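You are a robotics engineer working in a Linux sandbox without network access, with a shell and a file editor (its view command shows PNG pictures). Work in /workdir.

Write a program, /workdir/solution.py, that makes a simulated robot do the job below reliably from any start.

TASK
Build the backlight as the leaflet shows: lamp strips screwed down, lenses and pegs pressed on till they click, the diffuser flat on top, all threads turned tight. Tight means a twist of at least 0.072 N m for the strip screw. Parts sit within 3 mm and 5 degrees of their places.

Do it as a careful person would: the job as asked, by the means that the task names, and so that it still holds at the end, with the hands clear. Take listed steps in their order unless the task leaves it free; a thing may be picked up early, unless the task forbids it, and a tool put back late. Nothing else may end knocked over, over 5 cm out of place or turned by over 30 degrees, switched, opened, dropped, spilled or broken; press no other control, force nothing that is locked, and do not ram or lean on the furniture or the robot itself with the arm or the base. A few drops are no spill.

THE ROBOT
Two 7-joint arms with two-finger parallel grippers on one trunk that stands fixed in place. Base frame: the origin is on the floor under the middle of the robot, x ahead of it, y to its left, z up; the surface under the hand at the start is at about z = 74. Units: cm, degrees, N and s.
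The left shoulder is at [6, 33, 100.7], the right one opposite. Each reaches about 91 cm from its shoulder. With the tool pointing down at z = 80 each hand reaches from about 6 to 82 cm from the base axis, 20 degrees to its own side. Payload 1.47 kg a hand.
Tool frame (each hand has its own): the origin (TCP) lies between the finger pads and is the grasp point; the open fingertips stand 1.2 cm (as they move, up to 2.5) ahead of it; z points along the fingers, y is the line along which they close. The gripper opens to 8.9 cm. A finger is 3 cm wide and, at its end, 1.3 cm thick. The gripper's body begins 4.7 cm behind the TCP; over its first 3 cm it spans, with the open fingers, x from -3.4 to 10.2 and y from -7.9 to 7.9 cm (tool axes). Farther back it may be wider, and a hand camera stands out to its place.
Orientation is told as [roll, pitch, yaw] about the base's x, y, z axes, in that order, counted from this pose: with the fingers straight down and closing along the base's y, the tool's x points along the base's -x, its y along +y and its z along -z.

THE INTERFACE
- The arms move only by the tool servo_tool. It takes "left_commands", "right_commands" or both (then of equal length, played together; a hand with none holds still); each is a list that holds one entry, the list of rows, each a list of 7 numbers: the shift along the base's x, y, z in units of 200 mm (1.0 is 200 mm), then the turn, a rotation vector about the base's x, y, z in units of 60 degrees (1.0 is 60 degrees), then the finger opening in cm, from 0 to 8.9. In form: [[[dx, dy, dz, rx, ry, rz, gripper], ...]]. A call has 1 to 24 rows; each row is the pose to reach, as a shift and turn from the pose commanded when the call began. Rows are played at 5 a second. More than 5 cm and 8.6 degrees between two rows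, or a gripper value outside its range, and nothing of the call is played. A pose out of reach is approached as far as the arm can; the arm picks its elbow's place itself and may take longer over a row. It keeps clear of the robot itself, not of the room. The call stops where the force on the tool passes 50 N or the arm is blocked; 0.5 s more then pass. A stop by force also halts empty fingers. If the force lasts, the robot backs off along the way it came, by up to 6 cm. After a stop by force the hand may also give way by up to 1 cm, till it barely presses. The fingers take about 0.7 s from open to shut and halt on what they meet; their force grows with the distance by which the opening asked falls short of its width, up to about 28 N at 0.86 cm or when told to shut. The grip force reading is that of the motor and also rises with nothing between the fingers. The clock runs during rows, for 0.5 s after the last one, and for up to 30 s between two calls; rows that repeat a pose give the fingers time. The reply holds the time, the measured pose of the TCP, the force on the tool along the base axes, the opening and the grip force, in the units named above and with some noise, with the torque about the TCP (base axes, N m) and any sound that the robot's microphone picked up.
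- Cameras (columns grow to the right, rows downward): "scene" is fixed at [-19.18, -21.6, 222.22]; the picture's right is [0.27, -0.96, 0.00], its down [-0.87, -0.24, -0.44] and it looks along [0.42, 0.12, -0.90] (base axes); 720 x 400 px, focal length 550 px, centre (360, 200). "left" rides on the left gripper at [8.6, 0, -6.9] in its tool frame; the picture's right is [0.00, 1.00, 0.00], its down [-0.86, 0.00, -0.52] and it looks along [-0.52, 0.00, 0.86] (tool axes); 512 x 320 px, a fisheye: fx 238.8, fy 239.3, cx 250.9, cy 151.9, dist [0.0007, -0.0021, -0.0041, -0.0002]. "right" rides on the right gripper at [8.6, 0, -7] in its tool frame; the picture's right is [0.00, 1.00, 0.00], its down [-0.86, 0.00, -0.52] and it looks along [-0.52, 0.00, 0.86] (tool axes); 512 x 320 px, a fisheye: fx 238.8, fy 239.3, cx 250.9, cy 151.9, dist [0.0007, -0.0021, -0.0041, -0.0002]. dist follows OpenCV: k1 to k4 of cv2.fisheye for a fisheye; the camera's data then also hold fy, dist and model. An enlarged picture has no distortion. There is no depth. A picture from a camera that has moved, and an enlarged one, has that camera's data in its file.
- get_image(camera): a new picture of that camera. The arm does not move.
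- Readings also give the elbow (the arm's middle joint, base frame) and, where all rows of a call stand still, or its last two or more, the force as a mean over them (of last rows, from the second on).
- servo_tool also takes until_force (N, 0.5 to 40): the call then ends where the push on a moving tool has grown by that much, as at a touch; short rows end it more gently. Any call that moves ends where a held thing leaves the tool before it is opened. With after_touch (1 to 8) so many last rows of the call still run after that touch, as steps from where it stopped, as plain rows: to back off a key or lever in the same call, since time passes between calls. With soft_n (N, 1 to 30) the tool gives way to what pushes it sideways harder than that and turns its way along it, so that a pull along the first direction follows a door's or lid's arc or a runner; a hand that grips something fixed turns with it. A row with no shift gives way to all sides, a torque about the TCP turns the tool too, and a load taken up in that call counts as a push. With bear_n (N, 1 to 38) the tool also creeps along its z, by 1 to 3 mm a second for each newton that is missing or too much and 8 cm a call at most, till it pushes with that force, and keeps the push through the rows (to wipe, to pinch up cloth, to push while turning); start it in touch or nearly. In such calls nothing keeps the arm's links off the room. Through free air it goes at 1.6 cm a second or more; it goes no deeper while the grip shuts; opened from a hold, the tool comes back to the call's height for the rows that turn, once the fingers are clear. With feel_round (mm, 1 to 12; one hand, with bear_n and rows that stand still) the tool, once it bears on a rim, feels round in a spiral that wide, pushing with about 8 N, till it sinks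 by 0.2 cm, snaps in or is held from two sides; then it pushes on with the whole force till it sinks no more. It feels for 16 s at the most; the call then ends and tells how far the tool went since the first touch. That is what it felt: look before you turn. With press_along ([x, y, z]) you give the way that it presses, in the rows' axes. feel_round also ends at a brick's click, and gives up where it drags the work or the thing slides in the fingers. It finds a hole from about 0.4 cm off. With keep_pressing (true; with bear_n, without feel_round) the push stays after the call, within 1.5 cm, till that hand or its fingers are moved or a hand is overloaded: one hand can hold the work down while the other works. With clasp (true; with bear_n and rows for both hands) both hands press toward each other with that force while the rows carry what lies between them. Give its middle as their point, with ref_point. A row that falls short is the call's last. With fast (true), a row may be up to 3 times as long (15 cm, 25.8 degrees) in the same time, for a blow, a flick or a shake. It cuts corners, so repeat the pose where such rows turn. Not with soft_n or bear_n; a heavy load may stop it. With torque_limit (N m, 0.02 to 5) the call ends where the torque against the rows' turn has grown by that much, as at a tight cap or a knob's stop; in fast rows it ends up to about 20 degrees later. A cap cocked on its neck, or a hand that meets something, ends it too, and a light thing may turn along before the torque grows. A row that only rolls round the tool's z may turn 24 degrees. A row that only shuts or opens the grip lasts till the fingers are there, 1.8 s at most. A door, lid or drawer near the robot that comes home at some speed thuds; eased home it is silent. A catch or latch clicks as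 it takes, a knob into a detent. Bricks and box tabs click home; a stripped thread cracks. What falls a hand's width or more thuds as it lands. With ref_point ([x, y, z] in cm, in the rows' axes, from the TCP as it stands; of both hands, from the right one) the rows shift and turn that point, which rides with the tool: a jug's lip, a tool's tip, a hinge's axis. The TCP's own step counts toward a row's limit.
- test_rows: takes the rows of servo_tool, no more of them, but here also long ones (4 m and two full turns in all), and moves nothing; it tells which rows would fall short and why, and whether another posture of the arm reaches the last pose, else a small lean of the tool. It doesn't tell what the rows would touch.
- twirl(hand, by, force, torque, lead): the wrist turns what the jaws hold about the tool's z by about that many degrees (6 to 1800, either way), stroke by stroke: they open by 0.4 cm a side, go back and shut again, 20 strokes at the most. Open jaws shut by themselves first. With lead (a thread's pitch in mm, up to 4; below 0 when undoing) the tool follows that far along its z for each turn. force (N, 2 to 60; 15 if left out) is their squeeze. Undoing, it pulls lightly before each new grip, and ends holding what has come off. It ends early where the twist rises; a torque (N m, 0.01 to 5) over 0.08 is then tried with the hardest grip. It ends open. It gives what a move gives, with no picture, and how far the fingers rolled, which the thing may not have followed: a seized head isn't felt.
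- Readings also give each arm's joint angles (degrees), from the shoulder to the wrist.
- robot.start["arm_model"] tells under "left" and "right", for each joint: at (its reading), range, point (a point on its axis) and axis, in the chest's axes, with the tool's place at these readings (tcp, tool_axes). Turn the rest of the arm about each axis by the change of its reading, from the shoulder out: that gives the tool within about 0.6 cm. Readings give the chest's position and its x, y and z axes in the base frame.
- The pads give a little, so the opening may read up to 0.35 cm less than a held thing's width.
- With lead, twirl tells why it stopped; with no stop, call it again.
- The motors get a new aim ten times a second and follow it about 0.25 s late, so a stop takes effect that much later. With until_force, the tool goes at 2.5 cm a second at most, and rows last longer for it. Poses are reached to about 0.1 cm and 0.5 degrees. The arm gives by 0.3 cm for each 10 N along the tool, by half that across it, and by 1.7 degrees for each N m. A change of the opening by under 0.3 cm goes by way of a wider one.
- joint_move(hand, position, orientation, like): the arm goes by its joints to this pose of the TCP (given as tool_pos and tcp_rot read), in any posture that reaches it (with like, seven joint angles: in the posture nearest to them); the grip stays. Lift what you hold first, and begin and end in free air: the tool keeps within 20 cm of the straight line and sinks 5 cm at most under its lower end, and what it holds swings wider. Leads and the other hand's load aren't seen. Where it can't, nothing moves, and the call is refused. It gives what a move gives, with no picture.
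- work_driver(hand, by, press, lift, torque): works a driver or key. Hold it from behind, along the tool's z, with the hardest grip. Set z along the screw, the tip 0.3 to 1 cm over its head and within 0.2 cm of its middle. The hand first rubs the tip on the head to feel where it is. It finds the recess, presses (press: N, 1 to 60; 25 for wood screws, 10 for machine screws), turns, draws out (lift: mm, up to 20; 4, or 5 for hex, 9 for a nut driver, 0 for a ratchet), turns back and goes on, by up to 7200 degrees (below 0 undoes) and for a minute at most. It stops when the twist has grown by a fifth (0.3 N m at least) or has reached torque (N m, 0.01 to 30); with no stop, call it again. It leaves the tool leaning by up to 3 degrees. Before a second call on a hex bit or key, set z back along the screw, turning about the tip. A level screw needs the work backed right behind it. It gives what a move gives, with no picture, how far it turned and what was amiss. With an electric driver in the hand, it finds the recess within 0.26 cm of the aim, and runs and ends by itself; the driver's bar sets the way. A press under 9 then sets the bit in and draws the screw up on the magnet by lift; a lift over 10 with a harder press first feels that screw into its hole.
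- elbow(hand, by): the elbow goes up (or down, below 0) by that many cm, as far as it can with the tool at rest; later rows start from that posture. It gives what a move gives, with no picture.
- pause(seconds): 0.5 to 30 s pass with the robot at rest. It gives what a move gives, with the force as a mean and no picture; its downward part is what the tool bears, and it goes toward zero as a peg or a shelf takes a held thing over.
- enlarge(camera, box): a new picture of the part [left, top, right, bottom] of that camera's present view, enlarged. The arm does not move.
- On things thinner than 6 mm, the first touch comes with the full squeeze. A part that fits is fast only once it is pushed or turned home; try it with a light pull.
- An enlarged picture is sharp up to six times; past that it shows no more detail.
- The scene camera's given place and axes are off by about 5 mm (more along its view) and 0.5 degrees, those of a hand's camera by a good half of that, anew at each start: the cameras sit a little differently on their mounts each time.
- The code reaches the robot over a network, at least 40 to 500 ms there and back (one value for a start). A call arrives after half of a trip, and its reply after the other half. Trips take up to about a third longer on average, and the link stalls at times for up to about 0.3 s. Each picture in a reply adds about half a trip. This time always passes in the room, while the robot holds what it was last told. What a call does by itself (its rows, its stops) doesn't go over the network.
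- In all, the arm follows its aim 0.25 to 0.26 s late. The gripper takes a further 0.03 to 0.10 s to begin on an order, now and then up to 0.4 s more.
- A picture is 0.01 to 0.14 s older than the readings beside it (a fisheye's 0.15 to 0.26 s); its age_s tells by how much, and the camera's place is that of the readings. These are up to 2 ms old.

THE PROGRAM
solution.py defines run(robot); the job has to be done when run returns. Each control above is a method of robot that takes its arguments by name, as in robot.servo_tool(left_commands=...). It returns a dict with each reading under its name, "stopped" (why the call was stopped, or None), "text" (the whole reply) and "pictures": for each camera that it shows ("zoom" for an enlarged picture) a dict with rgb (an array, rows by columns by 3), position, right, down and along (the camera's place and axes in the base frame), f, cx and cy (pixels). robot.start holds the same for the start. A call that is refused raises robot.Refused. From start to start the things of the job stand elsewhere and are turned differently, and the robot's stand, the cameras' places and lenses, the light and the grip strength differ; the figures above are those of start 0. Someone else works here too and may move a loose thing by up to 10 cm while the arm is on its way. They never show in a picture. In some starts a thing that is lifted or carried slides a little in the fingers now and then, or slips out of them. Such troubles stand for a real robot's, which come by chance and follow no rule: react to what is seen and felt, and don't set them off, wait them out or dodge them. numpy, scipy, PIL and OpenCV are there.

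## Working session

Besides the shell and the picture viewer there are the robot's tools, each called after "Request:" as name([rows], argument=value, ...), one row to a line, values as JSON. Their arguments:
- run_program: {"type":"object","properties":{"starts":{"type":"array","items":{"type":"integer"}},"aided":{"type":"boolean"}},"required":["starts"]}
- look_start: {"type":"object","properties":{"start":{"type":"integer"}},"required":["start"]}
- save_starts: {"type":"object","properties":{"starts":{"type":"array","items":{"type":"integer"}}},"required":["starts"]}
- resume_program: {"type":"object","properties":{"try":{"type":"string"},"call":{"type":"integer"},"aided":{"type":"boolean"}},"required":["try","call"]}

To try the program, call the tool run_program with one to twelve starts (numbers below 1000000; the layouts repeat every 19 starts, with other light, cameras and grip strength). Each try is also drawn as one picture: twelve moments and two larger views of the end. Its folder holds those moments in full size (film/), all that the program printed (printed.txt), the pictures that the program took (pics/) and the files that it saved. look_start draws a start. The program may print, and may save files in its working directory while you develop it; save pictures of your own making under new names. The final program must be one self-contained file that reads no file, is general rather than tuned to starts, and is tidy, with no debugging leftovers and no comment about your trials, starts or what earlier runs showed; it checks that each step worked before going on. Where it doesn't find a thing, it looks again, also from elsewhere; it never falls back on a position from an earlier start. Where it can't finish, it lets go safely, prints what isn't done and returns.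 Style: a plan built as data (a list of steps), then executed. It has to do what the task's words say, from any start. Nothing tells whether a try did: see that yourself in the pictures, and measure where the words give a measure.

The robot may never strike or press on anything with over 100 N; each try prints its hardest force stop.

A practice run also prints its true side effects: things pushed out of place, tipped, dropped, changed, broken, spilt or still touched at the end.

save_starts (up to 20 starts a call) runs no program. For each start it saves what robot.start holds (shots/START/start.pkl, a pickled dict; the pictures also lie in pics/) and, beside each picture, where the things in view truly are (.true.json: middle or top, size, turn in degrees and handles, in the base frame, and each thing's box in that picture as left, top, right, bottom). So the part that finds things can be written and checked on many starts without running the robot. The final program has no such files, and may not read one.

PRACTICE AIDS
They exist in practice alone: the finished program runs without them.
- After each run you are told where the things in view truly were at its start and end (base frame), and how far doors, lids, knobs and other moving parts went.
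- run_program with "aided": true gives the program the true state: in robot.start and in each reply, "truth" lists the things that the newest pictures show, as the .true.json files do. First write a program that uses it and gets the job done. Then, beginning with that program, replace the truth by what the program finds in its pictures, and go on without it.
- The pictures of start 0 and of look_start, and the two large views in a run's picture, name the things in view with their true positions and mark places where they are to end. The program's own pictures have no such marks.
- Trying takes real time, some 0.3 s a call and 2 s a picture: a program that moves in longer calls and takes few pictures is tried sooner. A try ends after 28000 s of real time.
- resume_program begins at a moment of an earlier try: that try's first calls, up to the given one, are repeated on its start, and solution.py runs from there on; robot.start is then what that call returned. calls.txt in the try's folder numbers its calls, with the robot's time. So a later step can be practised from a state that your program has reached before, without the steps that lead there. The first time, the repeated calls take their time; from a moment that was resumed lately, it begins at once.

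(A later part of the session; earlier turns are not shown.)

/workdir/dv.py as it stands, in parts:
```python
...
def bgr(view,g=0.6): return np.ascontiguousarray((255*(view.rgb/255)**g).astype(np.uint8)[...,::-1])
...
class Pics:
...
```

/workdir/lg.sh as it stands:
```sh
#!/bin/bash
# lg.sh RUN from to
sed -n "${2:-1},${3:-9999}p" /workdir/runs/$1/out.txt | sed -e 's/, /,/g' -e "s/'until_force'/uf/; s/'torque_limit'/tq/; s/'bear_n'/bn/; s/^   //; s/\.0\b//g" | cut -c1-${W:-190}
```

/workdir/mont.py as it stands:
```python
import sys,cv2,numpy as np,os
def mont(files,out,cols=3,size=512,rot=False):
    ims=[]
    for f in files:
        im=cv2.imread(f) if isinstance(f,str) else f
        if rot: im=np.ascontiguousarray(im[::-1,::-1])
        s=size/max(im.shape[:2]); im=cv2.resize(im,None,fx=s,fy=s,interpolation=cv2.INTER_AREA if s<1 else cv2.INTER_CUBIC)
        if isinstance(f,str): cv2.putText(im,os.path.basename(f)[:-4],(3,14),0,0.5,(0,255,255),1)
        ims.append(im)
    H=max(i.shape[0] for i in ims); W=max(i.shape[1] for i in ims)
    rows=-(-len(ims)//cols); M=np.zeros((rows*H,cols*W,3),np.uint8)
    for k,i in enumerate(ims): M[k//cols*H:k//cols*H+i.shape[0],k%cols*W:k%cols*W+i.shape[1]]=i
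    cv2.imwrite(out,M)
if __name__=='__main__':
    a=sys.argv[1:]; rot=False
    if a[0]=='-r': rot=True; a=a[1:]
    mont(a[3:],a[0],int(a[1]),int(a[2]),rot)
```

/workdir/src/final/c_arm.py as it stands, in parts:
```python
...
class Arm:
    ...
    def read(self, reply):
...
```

```bash
cd /workdir; grep -E "^X|MISHAP|meeting|grasp (left|right)|== " runs/035_start1/out.txt runs/035_start6/out.txt | cut -d: -f2- | cut -c1-170
```

```text
== find the pan and set the cameras right ()
== lay a lamp strip on its pins (4.5,)
== exp ()
   grasp left fit yaw -80.0 lean -45 at [-1.33, -0.0, 2.23] play 0.8 cost -0.15 crowd 0.0 refused 0
   meeting [0.05, -0.13, 0.0]
X held [([39.6, 3.8, 91.9], 180.0, 107, 90.9)] [39.64, 3.7, 91.9]
X inverted [([39.5, 3.1, 75.3], -134.0, 180, 74.9)]
== press a lens on ((-10.0, 4.5),)
   grasp right hand over yaw 30.0 lean -45 at [-1.33, 0.0, 2.23] play 0.8 cost -0.13 crowd 0.0 refused 0
   meeting [0.05, 0.14, 0.0]
== exp ()
   grasp left fit yaw 0.0 lean -45 at [-1.33, 0.0, 2.23] play 0.8 cost 0.14 crowd 0.2 refused 0
   meeting [0.07, -0.08, 0.0]
X held [([39.6, 3.6, 91.9], -28.0, 110, 90.6)] [39.58, 3.54, 91.96]
X inverted [([39.7, 3.0, 75.3], -10.0, 180, 74.9), ([44.1, 4.5, 75.6], 163.0, 0, 75.1)]
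== press a lens on ((10.0, 4.5),)
   grasp right hand over yaw 40.0 lean -45 at [-1.33, 0.0, 2.23] play 0.8 cost -0.14 crowd 0.0 refused 0
   meeting [0.08, 0.12, 0.0]
== exp ()
   grasp left fit yaw -100.0 lean -45 at [-1.33, -0.0, 2.23] play 0.8 cost -0.15 crowd 0.0 refused 0
   meeting [0.07, -0.11, -0.0]
X held [([39.6, 3.7, 92.0], 13.0, 107, 90.6)] [39.58, 3.63, 91.97]
X inverted [([39.6, 3.1, 75.3], 61.0, 180, 74.9), ([44.1, 4.5, 75.6], 163.0, 0, 75.1)]
== press a lens on ((-3.6, 4.5),)
   grasp right hand over yaw 40.0 lean -45 at [-1.33, 0.0, 2.23] play 0.8 cost -0.14 crowd 0.01 refused 0
   meeting [0.03, 0.16, 0.0]
== find the pan and set the cameras right ()
== lay a lamp strip on its pins (4.5,)
== exp ()
   grasp left fit yaw -100.0 lean -45 at [-1.33, -0.0, 2.23] play 0.8 cost -0.12 crowd 0.0 refused 0
   meeting [-0.16, -0.01, 0.0]
X held [([47.4, -6.7, 91.9], -151.0, 107, 90.6)] [47.32, -6.91, 91.9]
X inverted [([47.3, -7.4, 75.3], -86.0, 180, 74.9)]
== press a lens on ((-10.0, 4.5),)
   grasp right hand over yaw 20.0 lean -45 at [-1.33, -0.0, 2.23] play 0.8 cost -0.15 crowd 0.0 refused 0
   meeting [-0.0, -0.08, 0.0]
== exp ()
   grasp left fit yaw -150.0 lean -45 at [-1.33, 0.0, 2.23] play 0.8 cost -0.15 crowd 0.0 refused 0
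   grasp left fit yaw 180.0 lean -45 at [-1.33, -0.0, 2.23] play 0.8 cost 0.58 crowd 0.3 refused 0
   meeting [-0.1, 0.03, 0.0]
X held [([47.4, -6.9, 92.0], 0.0, 107, 91.0)] [47.4, -7.04, 92.01]
X inverted [([51.8, -6.0, 75.6], 103.0, 0, 75.1), ([47.3, -7.5, 75.3], 30.0, 180, 74.9)]
== press a lens on ((10.0, 4.5),)
   grasp left hand over yaw 30.0 lean -45 at [-1.33, 0.0, 2.23] play 0.8 cost 0.36 crowd 0.0 refused 0
   grasp left hand over yaw 30.0 lean -45 at [-1.33, 0.0, 2.23] play 0.8 cost -0.15 crowd 0.0 refused 0
   meeting [0.02, -0.05, 0.0]
== exp ()
   grasp right fit yaw 20.0 lean -45 at [-1.33, -0.0, 2.23] play 0.8 cost -0.06 crowd 0.0 refused 0
   meeting [-0.11, -0.09, 0.0]
X held [([47.2, -6.9, 91.9], 15.0, 107, 90.6)] [47.19, -6.97, 91.93]
X inverted [([47.2, -7.4, 75.3], -1.0, 180, 74.9), ([51.8, -6.0, 75.6], 103.0, 0, 75.1)]
== press a lens on ((-3.6, 4.5),)
   grasp left hand over yaw -80.0 lean -45 at [-1.33, -0.0, 2.23] play 0.8 cost -0.11 crowd 0.0 refused 0
   meeting [-0.04, 0.03, 0.0]
```

```bash
cd /workdir; n=$(grep -n "== start a screw" runs/035_start18/out.txt | sed -n 1p | cut -d: -f1); W=180 ./lg.sh 035_start18 $n $((n+130)) | grep -vE "settled|^scan|uf: 4\}|fits \[|^sight" | head -80
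```

```text
== start a screw by hand (4.5,)
  seen screw 0.76*
 true [(61.2,-0.5,74,0),(63.7,8.3,73.6,69)]
  seen lens 0.98* 0.97* 0.97* 0.97* 0.96* 0.96* 0.94* 0.92*
 true [(59,8.9,74,0),(27.7,20.7,74,0),(56.9,3.5,74,0),(31.1,22.4,74.4,0),(28.2,8.1,74,0),(33.7,39.5,74,0),(60.2,13.1,74,0),(28.4,1.8,74,0)]
  seen peg 0.93* 0.92* 0.91* 0.82* 0.51(47,-20)
 true [(62,22.8,74,0),(58.3,-4.3,74,0),(63.2,16.4,74,0),(62.3,34.6,74,0)]
elbow right [3.9,21.3,35.1,111,-36.6,40.8,60.5] [21.4,18.4,15.7,111.7,-26.2,37.6,53.8]
identify screw [62] [0.76] [61.12,-0.5,74.86] y0 t0 TRUE [61.2,-0.5] [74,75.1] -42 0
grasp right fit yaw 160 lean 0 at [0,0,2.28] play 0.8 cost 0.18 crowd 0 refused 0
hover screw [62,63] [0.9,0.78] [61.12,-0.58,74.86] y0 t0 d [0,-0.08,-0] TRUE [61.2,-0.5] [74,75.1] -42 0
> r {uf: 3} [61.07,-0.64,77.14,0.1,-0.2,159.9] F [-0.5,0.7,-0.7] w 1.68 
grasp 0.86 0.88 [-0.04,0,2.23]
> r {uf: 4.5} [61.1,-0.56,80.18,0,-0.2,159.9] F [0.4,0.1,-0.2] w 0.86 
held screw [65] [0.8] [46.67,-5.98,79.02] y8.8 t1 d [-0.11,-0.04,0] TRUE [46.8,-5.9] [78.1,79.2] -33 1
> r {uf: 3} [46.9,-6,78.46,-0.2,-0.1,168.8] F [0.4,0.5,-0.4] w 0.86 
> r {uf: 3} [46.79,-5.97,78.02,0.1,0.3,168.8] F [-0.7,-0.3,0.1] w 0.86 STOP
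touch [-0.04,0.01,0.5]
> r {bn: 4} [46.86,-5.96,77.98,0.1,-0.2,35.4] F [-0.4,2,4.9] w 0.86 
> r {bn: 4} [46.67,-6.24,77.94,0.4,0.6,-111.7] F [-1.1,-0.2,3.5] w 0.86 
pull -1.9 [46.54,-6.19,77.94]
pull -5.3 [46.63,-6.15,78.17]
-- done; call 161 t 323.8 rt 419
== start a screw by hand (-4.5,)
  seen screw 0.70L*
 true [(61.2,-0.5,74,0),(63.7,8.3,73.6,69),(46.8,-5.9,78.1,1),(46.7,-6.1,74.8,0)]
  seen lens 0.98* 0.97* 0.97* 0.97* 0.96* 0.94* 0.88* 0.70L(52,36) 0.69L(37,31) 0.68L(31,10) 0.67L(52,32) 0.66L(33,9) 0.66L(37,36) 0.65L(69,5)
 true [(59,8.9,74,0),(27.7,20.7,74,0),(56.9,3.5,74,0),(31.1,22.4,74.4,0),(28.2,8.1,74,0),(33.7,39.5,74,0),(60.2,13.1,74,0),(28.4,1.8,74,0)]
  seen peg 0.92* 0.90* 0.88* 0.85*
 true [(62,22.8,74,0),(58.3,-4.3,74,0),(63.2,16.4,74,0),(62.3,34.6,74,0)]
identify screw [86] [0.81] [63.43,8.25,74.5] y179.1 t69 TRUE [63.7,8.3] [73.6,75.1] 142 69
grasp right move yaw 179.14 lean 0 at [-1.2,-0,2.18] play 0.8 cost 2.61 crowd 0 refused 0
elbow left [-145,61.2,128.6,133.8,-43.1,93.4,43.2] [-171,40.8,140,136.4,-25.2,78.3,24.7]
identify screw [87] [0.76] [63.46,8.19,74.5] y179.4 t69 TRUE [63.7,8.3] [73.6,75.1] 142 69
grasp right move yaw 179.4 lean 0 at [-1.2,0,2.18] play 0.8 cost 2.02 crowd 0 refused 0
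hover screw [87,88] [0.75,0.65] [63.45,8.19,74.5] y179.2 t69 d [-0.01,-0,0] TRUE [63.7,8.3] [73.6,75.1] 142 69
> r {uf: 3} [62.32,8.26,76.69,-0.1,-0.1,179.2] F [-0.3,0.4,-0.5] w 1.69 
grasp 0.87 0.88 [-1.18,0,2.21]
> r {uf: 4.5} [62.33,8.22,79.73,0.2,0.3,179.2] F [0.9,-0.9,-0.1] w 0.87 
> r {uf: 3} [42.6,3.61,78.7,-0.1,-0.2,69.5] F [0.8,0.4,0.3] w 0.87 
> r {uf: 2} [42.55,3.62,77.55,-0.1,-0.2,69.5] F [0.3,-0.1,-0.1] w 0.87 STOP
identify screw [89] [0.85] [42.06,2.38,75.38] y70.9 t69 TRUE [42,2.2] [74.5,76] 34 69
grasp right hand over yaw -109.08 lean 0 at [-2.34,0,2.08] play 0.8 cost 0.1 crowd 0 refused 0
hover screw [89,90] [0.57,0.59] [42.05,2.32,75.38] y69.9 t74 d [-0.01,-0.06,-0] TRUE [42,2.2] [74.5,76] 34 69
> r {uf: 3} [41.25,0.04,77.44,0,0,-109.3] F [-0.3,-0.9,-0.4] w 1.25 
grasp 0.42 0.47 [-1.89,-0,2.11]
```

```bash
cd /workdir; n=$(grep -n "== turn a screw tight" runs/035_start13/out.txt | sed -n 1p | cut -d: -f1); W=200 ./lg.sh 035_start13 $n $((n+110)) | grep -vE "settled|^scan|uf: 4\}|fits \[|^sight" | head -70
```

```text
== turn a screw tight (4.5,)
elbow right [122.3,50.8,-98.9,149.6,61.4,60.8,100.2] [158.9,12.2,-135.2,154.3,15.1,35.1,133.7]
locate DRIVER [74] [0.75] [41.16,3.44,76.03] y-0.5 t0
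elbow right [63.2,-93.2,-46.1,130.1,-61,124.3,63.3] [-19.3,-31.6,-19.2,138,-10.5,72.2,9.6]
long DRIVER [75,76] [0.82,0.14] [41.17,3.4,75.63] y-0.4 t2
> l {uf: 3} [41.28,3.4,77.42,-0.3,2.4,-0.5] F [0,-0.7,-0.7] w 4.19 
grasp 3.34 3.2 [-0.04,-0,1.8]
> l {uf: 4.5} [41.33,3.4,80.48,-0.3,2.4,-0.5] F [0.4,0.7,0.1] w 3.34 
> r {uf: 3} [39.97,-2.4,97.36,24.9,0.5,0.2] F [-0.3,0.3,0.7] w 5.69 
grasp 2.94 3.2 [0.07,-0,5.72]
> r {uf: 2} [42.13,-20.58,95.2,-0.1,0,18.7] F [0.1,-1.2,-0.2] w 2.94 
> r {uf: 2} [42.17,-20.58,94.6,-0.1,-0.1,18.7] F [0.4,0.1,-0.5] w 2.94 STOP
aim [-0.29,0.44,19.69] 0.27
pointed 1 [-0.02,0.03,-0.04]
> r {uf: 2} [46.39,-20.34,95.19,1,-0.6,82.1] F [0.6,0.3,-0.5] w 2.94 STOP
touched [-0.04,4.59,0.58]
> r {bn: 8,tq: 0.14} [46.79,-20.24,94.77,2,-1.1,-50] F [1.2,1.4,7.5] w 2.94 
stroke 132.23 False depth 0.49 [-0.33,5.16,0.16] [1.2,1.4,7.5]
> r {uf: 2} [41.8,-20.54,95.44,0,0,19.5] F [0.3,0.4,-0.8] w 2.94 
> r {uf: 2} [41.79,-20.49,94.59,0,0,19.5] F [-0.5,-0.9,0.7] w 2.94 STOP
aim [-0.03,0.17,19.68] -0.01
pointed 1 [-0,-0.03,0.03]
> r {uf: 2} [46.52,-20.54,95.18,0.6,-0.2,81.9] F [0.2,-0.2,0.6] w 2.94 STOP
touched [-0.01,4.65,0.59]
> r {bn: 8,tq: 0.14} [46.58,-20.37,94.88,1.2,-0.1,-49.8] F [0,1.9,7.5] w 2.94 
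stroke 131.98 False depth 0.36 [-0.29,4.93,0.29] [0,1.9,7.5]
> r {} [42.8,-51.86,96.52,-0.9,-1.6,19.5] F [-1.5,0.1,1.5] w 2.94 STOP stops so far: 1,the hardest at 50 N stopped in row 17 (right hand): the force on the tool passed its limit at 50 N (the readings 
!! MISHAP turn a screw tight stopped in row 17 (right hand): the force on the tool passed its limit at 50 N (the readings are from after the stop); the commanded pose is now the measured one
> r {uf: 5} [42.74,-51.83,99.48,-0.9,-1.6,19.4] F [-0.4,-0.3,-1.4] w 2.94  stops so far: 1,the hardest at 50 N
> l {uf: 3} [39.9,1.66,92.77,-0.3,64.8,90.2] F [-0.1,0.1,-0.1] w 5.66  stops so far: 1,the hardest at 50 N
grasp 3.23 3.2 [0.01,-0,1.8]
> l {uf: 2.5} [41.11,3.45,77.87,0,-0.2,-0.7] F [0.6,0.2,-0.7] w 3.23 STOP stops so far: 1,the hardest at 50 N
locate PAN [82] [0.81] [42.05,-20.58,74.91] y-92.1 t0 TRUE [42,-20.6] [74,78] -92 0
== turn a screw tight (4.5,)
locate DRIVER [88] [0.04] [34.86,-22.31,76.03] y90.4 t0
locate DRIVER [89] [-0.15] [45.13,-43.07,76.03] y169.3 t0
locate DRIVER [90] [0.77] [40.54,3.55,76.03] y3.4 t0
long DRIVER [91,92] [0.84,0.16] [40.52,3.59,75.69] y3.5 t3
> l {uf: 3} [40.52,3.53,77.48,-0.2,2.6,3.6] F [0.3,-0.1,-0.2] w 4.27  stops so far: 1,the hardest at 50 N
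grasp 3.22 3.2 [0,0,1.75]
> l {uf: 4.5} [40.6,3.64,80.33,0.3,2.4,3.1] F [1,0.6,-0.8] w 3.22  stops so far: 1,the hardest at 50 N
> r {uf: 3} [39.89,-2.45,97.18,25.2,-0.3,-0.2] F [0,-0.3,0.1] w 5.69  stops so far: 1,the hardest at 50 N
grasp 3 3.2 [-0.06,-0,5.65]
> r {uf: 2} [42.06,-20.74,95.14,-0.1,0.3,19.1] F [-0.8,0.1,-0.1] w 3  stops so far: 1,the hardest at 50 N
> r {uf: 2} [42.22,-20.71,94.55,-0.1,0.2,19.1] F [0,0.4,0.1] w 3 STOP stops so far: 1,the hardest at 50 N
aim [-0.12,0.41,19.64] 0.28
pointed 1 [0.01,-0.03,-0]
> r {uf: 2} [46.39,-20.66,95.15,1.2,-0.2,81.9] F [0,-0.9,1.2] w 3 STOP stops so far: 1,the hardest at 50 N
touched [-0.02,4.51,0.59]
> r {bn: 8,tq: 0.14} [46.45,-20.54,94.85,1,-0.7,49.1] F [0.5,-0.6,1.1] w 3 STOP stops so far: 1,the hardest at 50 N
stroke 32.8 True depth 0.36 [-0.25,4.7,0.29] [0.5,-0.6,1.1]
-- done; call 494 t 889.9 rt 990
== turn a screw tight (-4.5,)
> r {uf: 2} [41.98,-20.57,95.42,0.1,0.2,19.2] F [1.4,-0.1,-1.1] w 3  stops so far: 1,the hardest at 50 N
> r {uf: 2} [41.97,-20.54,94.54,0.1,0.2,19.2] F [0.6,-0.1,0] w 3 STOP stops so far: 1,the hardest at 50 N
aim [-0.63,0.41,19.63] -0.01
pointed 1 [-0,0.01,0.01]
> r {uf: 2} [37.44,-20.46,95.07,1.3,-1.9,86.9] F [0.4,0.1,-0.3] w 3 STOP stops so far: 1,the hardest at 50 N
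touched [0.05,-4.48,0.51]
> r {bn: 8,tq: 0.14} [37.43,-20.33,94.86,1.3,-2,68.6] F [0.4,0.8,0.3] w 2.96 STOP stops so far: 1,the hardest at 50 N
stroke 18.27 True depth 0.35 [-0.12,-4.47,0.3] [0.4,0.8,0.3]
-- done; call 507 t 909.4 rt 1011
== put the screwdriver back ()
> l {uf: 3} [39.93,1.77,92.8,0.3,65.3,90.3] F [-0.1,-0.9,-0.8] w 5.72  stops so far: 1,the hardest at 50 N
grasp 3.23 3.2 [-0.04,-0,1.83]
> l {uf: 2.5} [41.11,3.44,77.92,0.2,0.2,-0.1] F [0.3,-1.4,0.8] w 3.23 STOP stops so far: 1,the hardest at 50 N
locate DRIVER [97] [0.79] [41.02,3.61,76.03] y1.5 t0
-- done; call 537 t 964.6 rt 1063
== press a lens on ((-10,4.5),)
identify lens [99] [0.9] [49.73,25.72,74.65] y0 t0 TRUE [49.7,25.7] [74,74.9] -73 0
```

```bash
cd /workdir; n=$(grep -n "grasp 0.42 0.47" runs/035_start18/out.txt | sed -n 1p | cut -d: -f1); W=170 ./lg.sh 035_start18 $n $((n+150)) | grep -vE "settled|uf: 4\}|fits \[|^sight|elbow|seen (lens|peg)| true " | head -64; grep -c . runs/035_start18/out.txt
```

```text
grasp 0.42 0.47 [-1.89,-0,2.11]
> r {uf: 4.5} [41.42,0.53,80.47,0,0,-109.3] F [0,0.1,0.9] w 0.42 
meeting [-0.09,0.02,0]
> l {uf: 3} [42.37,5.06,93.35,0.5,29.3,89.9] F [0.4,0.2,0.3] w 1.69 
> l {} [42.37,5.06,93.36,0.5,29.3,89.9] F [0.7,0,0.1] w 0.01 STOP heard: thud stopped in row 1 (right hand): the held thing left the tool; the commanded pose is now the m
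grasp 0.01 0.88 [-1.14,-0,2.29]
!! MISHAP start a screw by hand the fingers did not shut on the thing as they should
> r {uf: 5} [42.26,-2.08,94.2,0.3,45,-89.6] F [0.3,0.5,-0.1] w 0 
> l {uf: 5} [42.44,6.56,96.03,0.5,29.3,89.9] F [0.3,0.1,0] w 1.87 
locate PAN [92] [0.84] [42.1,-6.07,74.91] y-90.2 t0 TRUE [42.2,-6.1] [74,78] -90 0
scan lens [94] [0.89] [28.31,1.81,74.37] y0 t0 TRUE [28.4,1.8] [74,74.9] -84 0
scan lens [95] [0.72] [37.78,8.7,75.79] y87.4 t90
scan lens [95] [0.59] [39.34,10.9,78.11] y-178.3 t90
scan screw [97] [0.66] [54.16,12.32,74.5] y98.6 t69
scan screw [97] [0.7] [50.3,16.38,74.9] y49.7 t69 TRUE [50.2,16.2] [74,75.5] -44 69
scan lens [97] [0.74] [46.57,8.71,75.79] y89.3 t90
scan lens [97] [0.61] [44.95,10.89,78.11] y-2.2 t90
== start a screw by hand (-4.5,)
identify screw [98] [0.74] [50.33,16.35,74.9] y51.2 t69 TRUE [50.2,16.2] [74,75.5] -44 69
grasp left hand over yaw -128.83 lean 0 at [-2.34,0,2.08] play 0.8 cost 8.71 crowd 8.62 refused 0
hover screw [98,99] [0.61,0.59] [50.38,16.41,74.9] y50.8 t69 d [0.05,0.06,0] TRUE [50.2,16.2] [74,75.5] -44 69
> l {uf: 3} [49.03,14.56,77.31,-0.1,0.1,-128.9] F [-0.3,0.6,-0.7] w 1.23 STOP
blocked [0.06,0.11,0.44] 74.92
grasp left hand over yaw -129.18 lean 0 at [-2.34,0,2.08] play 0.8 cost 12.13 crowd 8.85 refused 0
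hover screw [98,100] [0.66,0.58] [50.37,16.39,74.9] y51.5 t69 d [-0.01,-0.02,0] TRUE [50.2,16.2] [74,75.5] -44 69
> l {uf: 3} [48.91,14.55,77.33,-0.3,0,-129.3] F [0.2,-0.9,1.1] w 1.23 STOP
blocked [-0.02,0.01,0.43] 74.91
grasp left move yaw -128.46 lean 0 at [0,0,2.18] play 0.8 cost 13.18 crowd 10.63 refused 0
hover screw [98,101] [0.73,0.55] [50.35,16.34,74.9] y50.7 t75 d [-0.02,-0.05,-0] TRUE [50.3,16.2] [74,75.5] -44 69
> l {uf: 3} [50.34,16.3,77.92,-0.1,-0.1,-128.3] F [0.6,0.8,0.4] w 1.63 STOP
blocked [-0.06,0,0.97] 75.55
grasp left move yaw -129.41 lean 0 at [-1.2,0,2.18] play 0.4 cost 13.46 crowd 9.39 refused 0
hover screw [98,102] [0.68,0.56] [50.37,16.38,74.9] y52.7 t72 d [0.01,0.04,0] TRUE [50.3,16.2] [74,75.5] -44 69
> l {uf: 3} [49.72,15.47,77.32,0.1,-0.2,-129.3] F [0.3,-0.5,0.5] w 1.21 STOP
blocked [0.08,0.06,0.34] 74.91
REFUSED left [49.62,15.48,80.58,0.2,-0.2,-129.3] [-104.2,-25.2,124.9,126.6,31.3,42.7,-129.9] [50.38,16.4,77.45,0,-30,52.68] left hand would fall short: row 9,10,11,12,13,
REFUSED left [49.62,15.48,80.58,0.2,-0.2,-129.3] [-104.2,-25.2,124.9,126.6,31.3,42.7,-129.9] [50.16,16.12,77.44,-0,-38,52.68] left hand would fall short: row 9,10,11,12,1
REFUSED left [49.62,15.48,80.58,0.2,-0.2,-129.3] [-104.2,-25.2,124.9,126.6,31.3,42.7,-129.9] [49.95,15.84,77.37,0,-46,52.68] left hand would fall short: row 9,10,11,12,13
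grasp right move yaw 52.68 lean -30 at [-1.29,0,2.19] play 0.8 cost 14.26 crowd 10.71 refused 3
identify screw [103] [0.77] [50.38,16.32,74.9] y51.4 t69 TRUE [50.3,16.2] [74,75.5] -44 69
grasp right move yaw 51.44 lean -30 at [-1.29,-0,2.19] play 0.8 cost 13.68 crowd 10.71 refused 3
hover screw [103,104] [0.73,0.63] [50.41,16.33,74.9] y50.5 t71 d [0.02,0.01,-0] TRUE [50.3,16.2] [74,75.5] -44 69
> r {uf: 3} [50.27,16.26,77.72,-0.3,-30.3,51.6] F [-1,0,0.1] w 1.62 STOP
blocked [-0.02,0.06,0.31] 74.75
grasp right move yaw 140.48 lean -30 at [-1.29,0.26,2.19] play 0.8 cost 14.97 crowd 10.62 refused 3
hover screw [103,105] [0.77,0.64] [50.38,16.33,74.9] y51.9 t70 d [-0.03,0,0] TRUE [50.3,16.2] [74,75.5] -44 69
> r {uf: 3} [50.24,16.07,77.69,0.3,-30,140.3] F [-0.2,-0.3,0.7] w 1.81 STOP
blocked [-0.03,0.03,0.43] 74.86
grasp right move yaw -38.15 lean -30 at [-1.29,-0.26,2.19] play 0.8 cost 15.07 crowd 10.59 refused 3
hover screw [103,106] [0.72,0.69] [50.42,16.3,74.91] y50.6 t69 d [0.04,-0.04,0] TRUE [50.3,16.2] [74,75.5] -44 69
> r {uf: 3} [50.17,16.21,77.74,-0.2,-29.8,-38.1] F [0.2,0.1,1.2] w 1.81 STOP
blocked [-0.05,0.01,0.41] 74.86
!! MISHAP start a screw by hand the fingers could not get round it
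> r {uf: 5} [47.72,18.12,83.03,-0.2,-29.8,-38.1] F [0.3,0.8,0.2] w 1.81 
locate PAN [107] [0.82] [42.22,-6.14,74.91] y-90.1 t0 TRUE [42.2,-6.1] [74,78] -90 0
scan lens [109] [0.56] [42.49,12.14,78.11] y-98.5 t90
scan lens [110] [0.64] [48.33,18.49,75.31] y88.2 t90
scan lens [110] [0.63] [46.18,18.47,75.31] y86.5 t90
scan lens [110] [0.57] [46.91,27.8,75.31] y-178.6 t90
== start a screw by hand (-4.5,)
identify screw [113] [0.32] [53.1,11.54,74.86] y0 t0
scan lens [114] [0.69] [34.24,2.5,75.79] y179.9 t90
scan lens [114] [0.69] [34.23,0.52,75.79] y179.3 t90
scan lens [114] [0.67] [34.23,-0.83,75.79] y179 t90
1227
```

```bash
cd /workdir; n=$(grep -n "grasp 0.42 0.47" runs/035_start18/out.txt | sed -n 1p | cut -d: -f1); W=400 ./lg.sh 035_start18 $n $((n+9)); python3 - <<'E'
exec(open('dv.py').read())
P=Pics('035_start18')
ims=[bgr(P[i]) for i in (89,90,91,98,99)]
print([t for t in P[91].picture['truth'] if 'screw' in t['name']])
cv2.imwrite('v.png',np.hstack([cv2.resize(i,(380,380)) for i in ims]))
E
```

```text
grasp 0.42 0.47 [-1.89,-0,2.11]
> r {uf: 4.5} [41.42,0.53,80.47,0,0,-109.3] F [0,0.1,0.9] w 0.42 
sight screw [91] [0.59] [-0.09,-0.02,0] y0 t0 d [-0.09,-0.02,0]
meeting [-0.09,0.02,0]
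> l {uf: 4} [42.29,5.8,94.59,0.2,29,90.2] F [-0.2,0,-0.4] w 1.69 
settled 1 [0.05,-0.01,0.03,0.08,0.03,-0.06]
> l {uf: 3} [42.37,5.06,93.35,0.5,29.3,89.9] F [0.4,0.2,0.3] w 1.69 
settled 0 [-0.03,-0,-0.01,-0.22,-0.17,0.24]
> l {} [42.37,5.06,93.36,0.5,29.3,89.9] F [0.7,0,0.1] w 0.01 STOP heard: thud stopped in row 1 (right hand): the held thing left the tool; the commanded pose is now the measured one
grasp 0.01 0.88 [-1.14,-0,2.29]
[{'name': 'strip screw', 'centre': [42.3, 3.0, 91.8], 'size': [0.9, 0.9, 1.1], 'yaw': 78.0, 'tilt': 23, 'foot_top_z': [91.1, 92.5]}]
```

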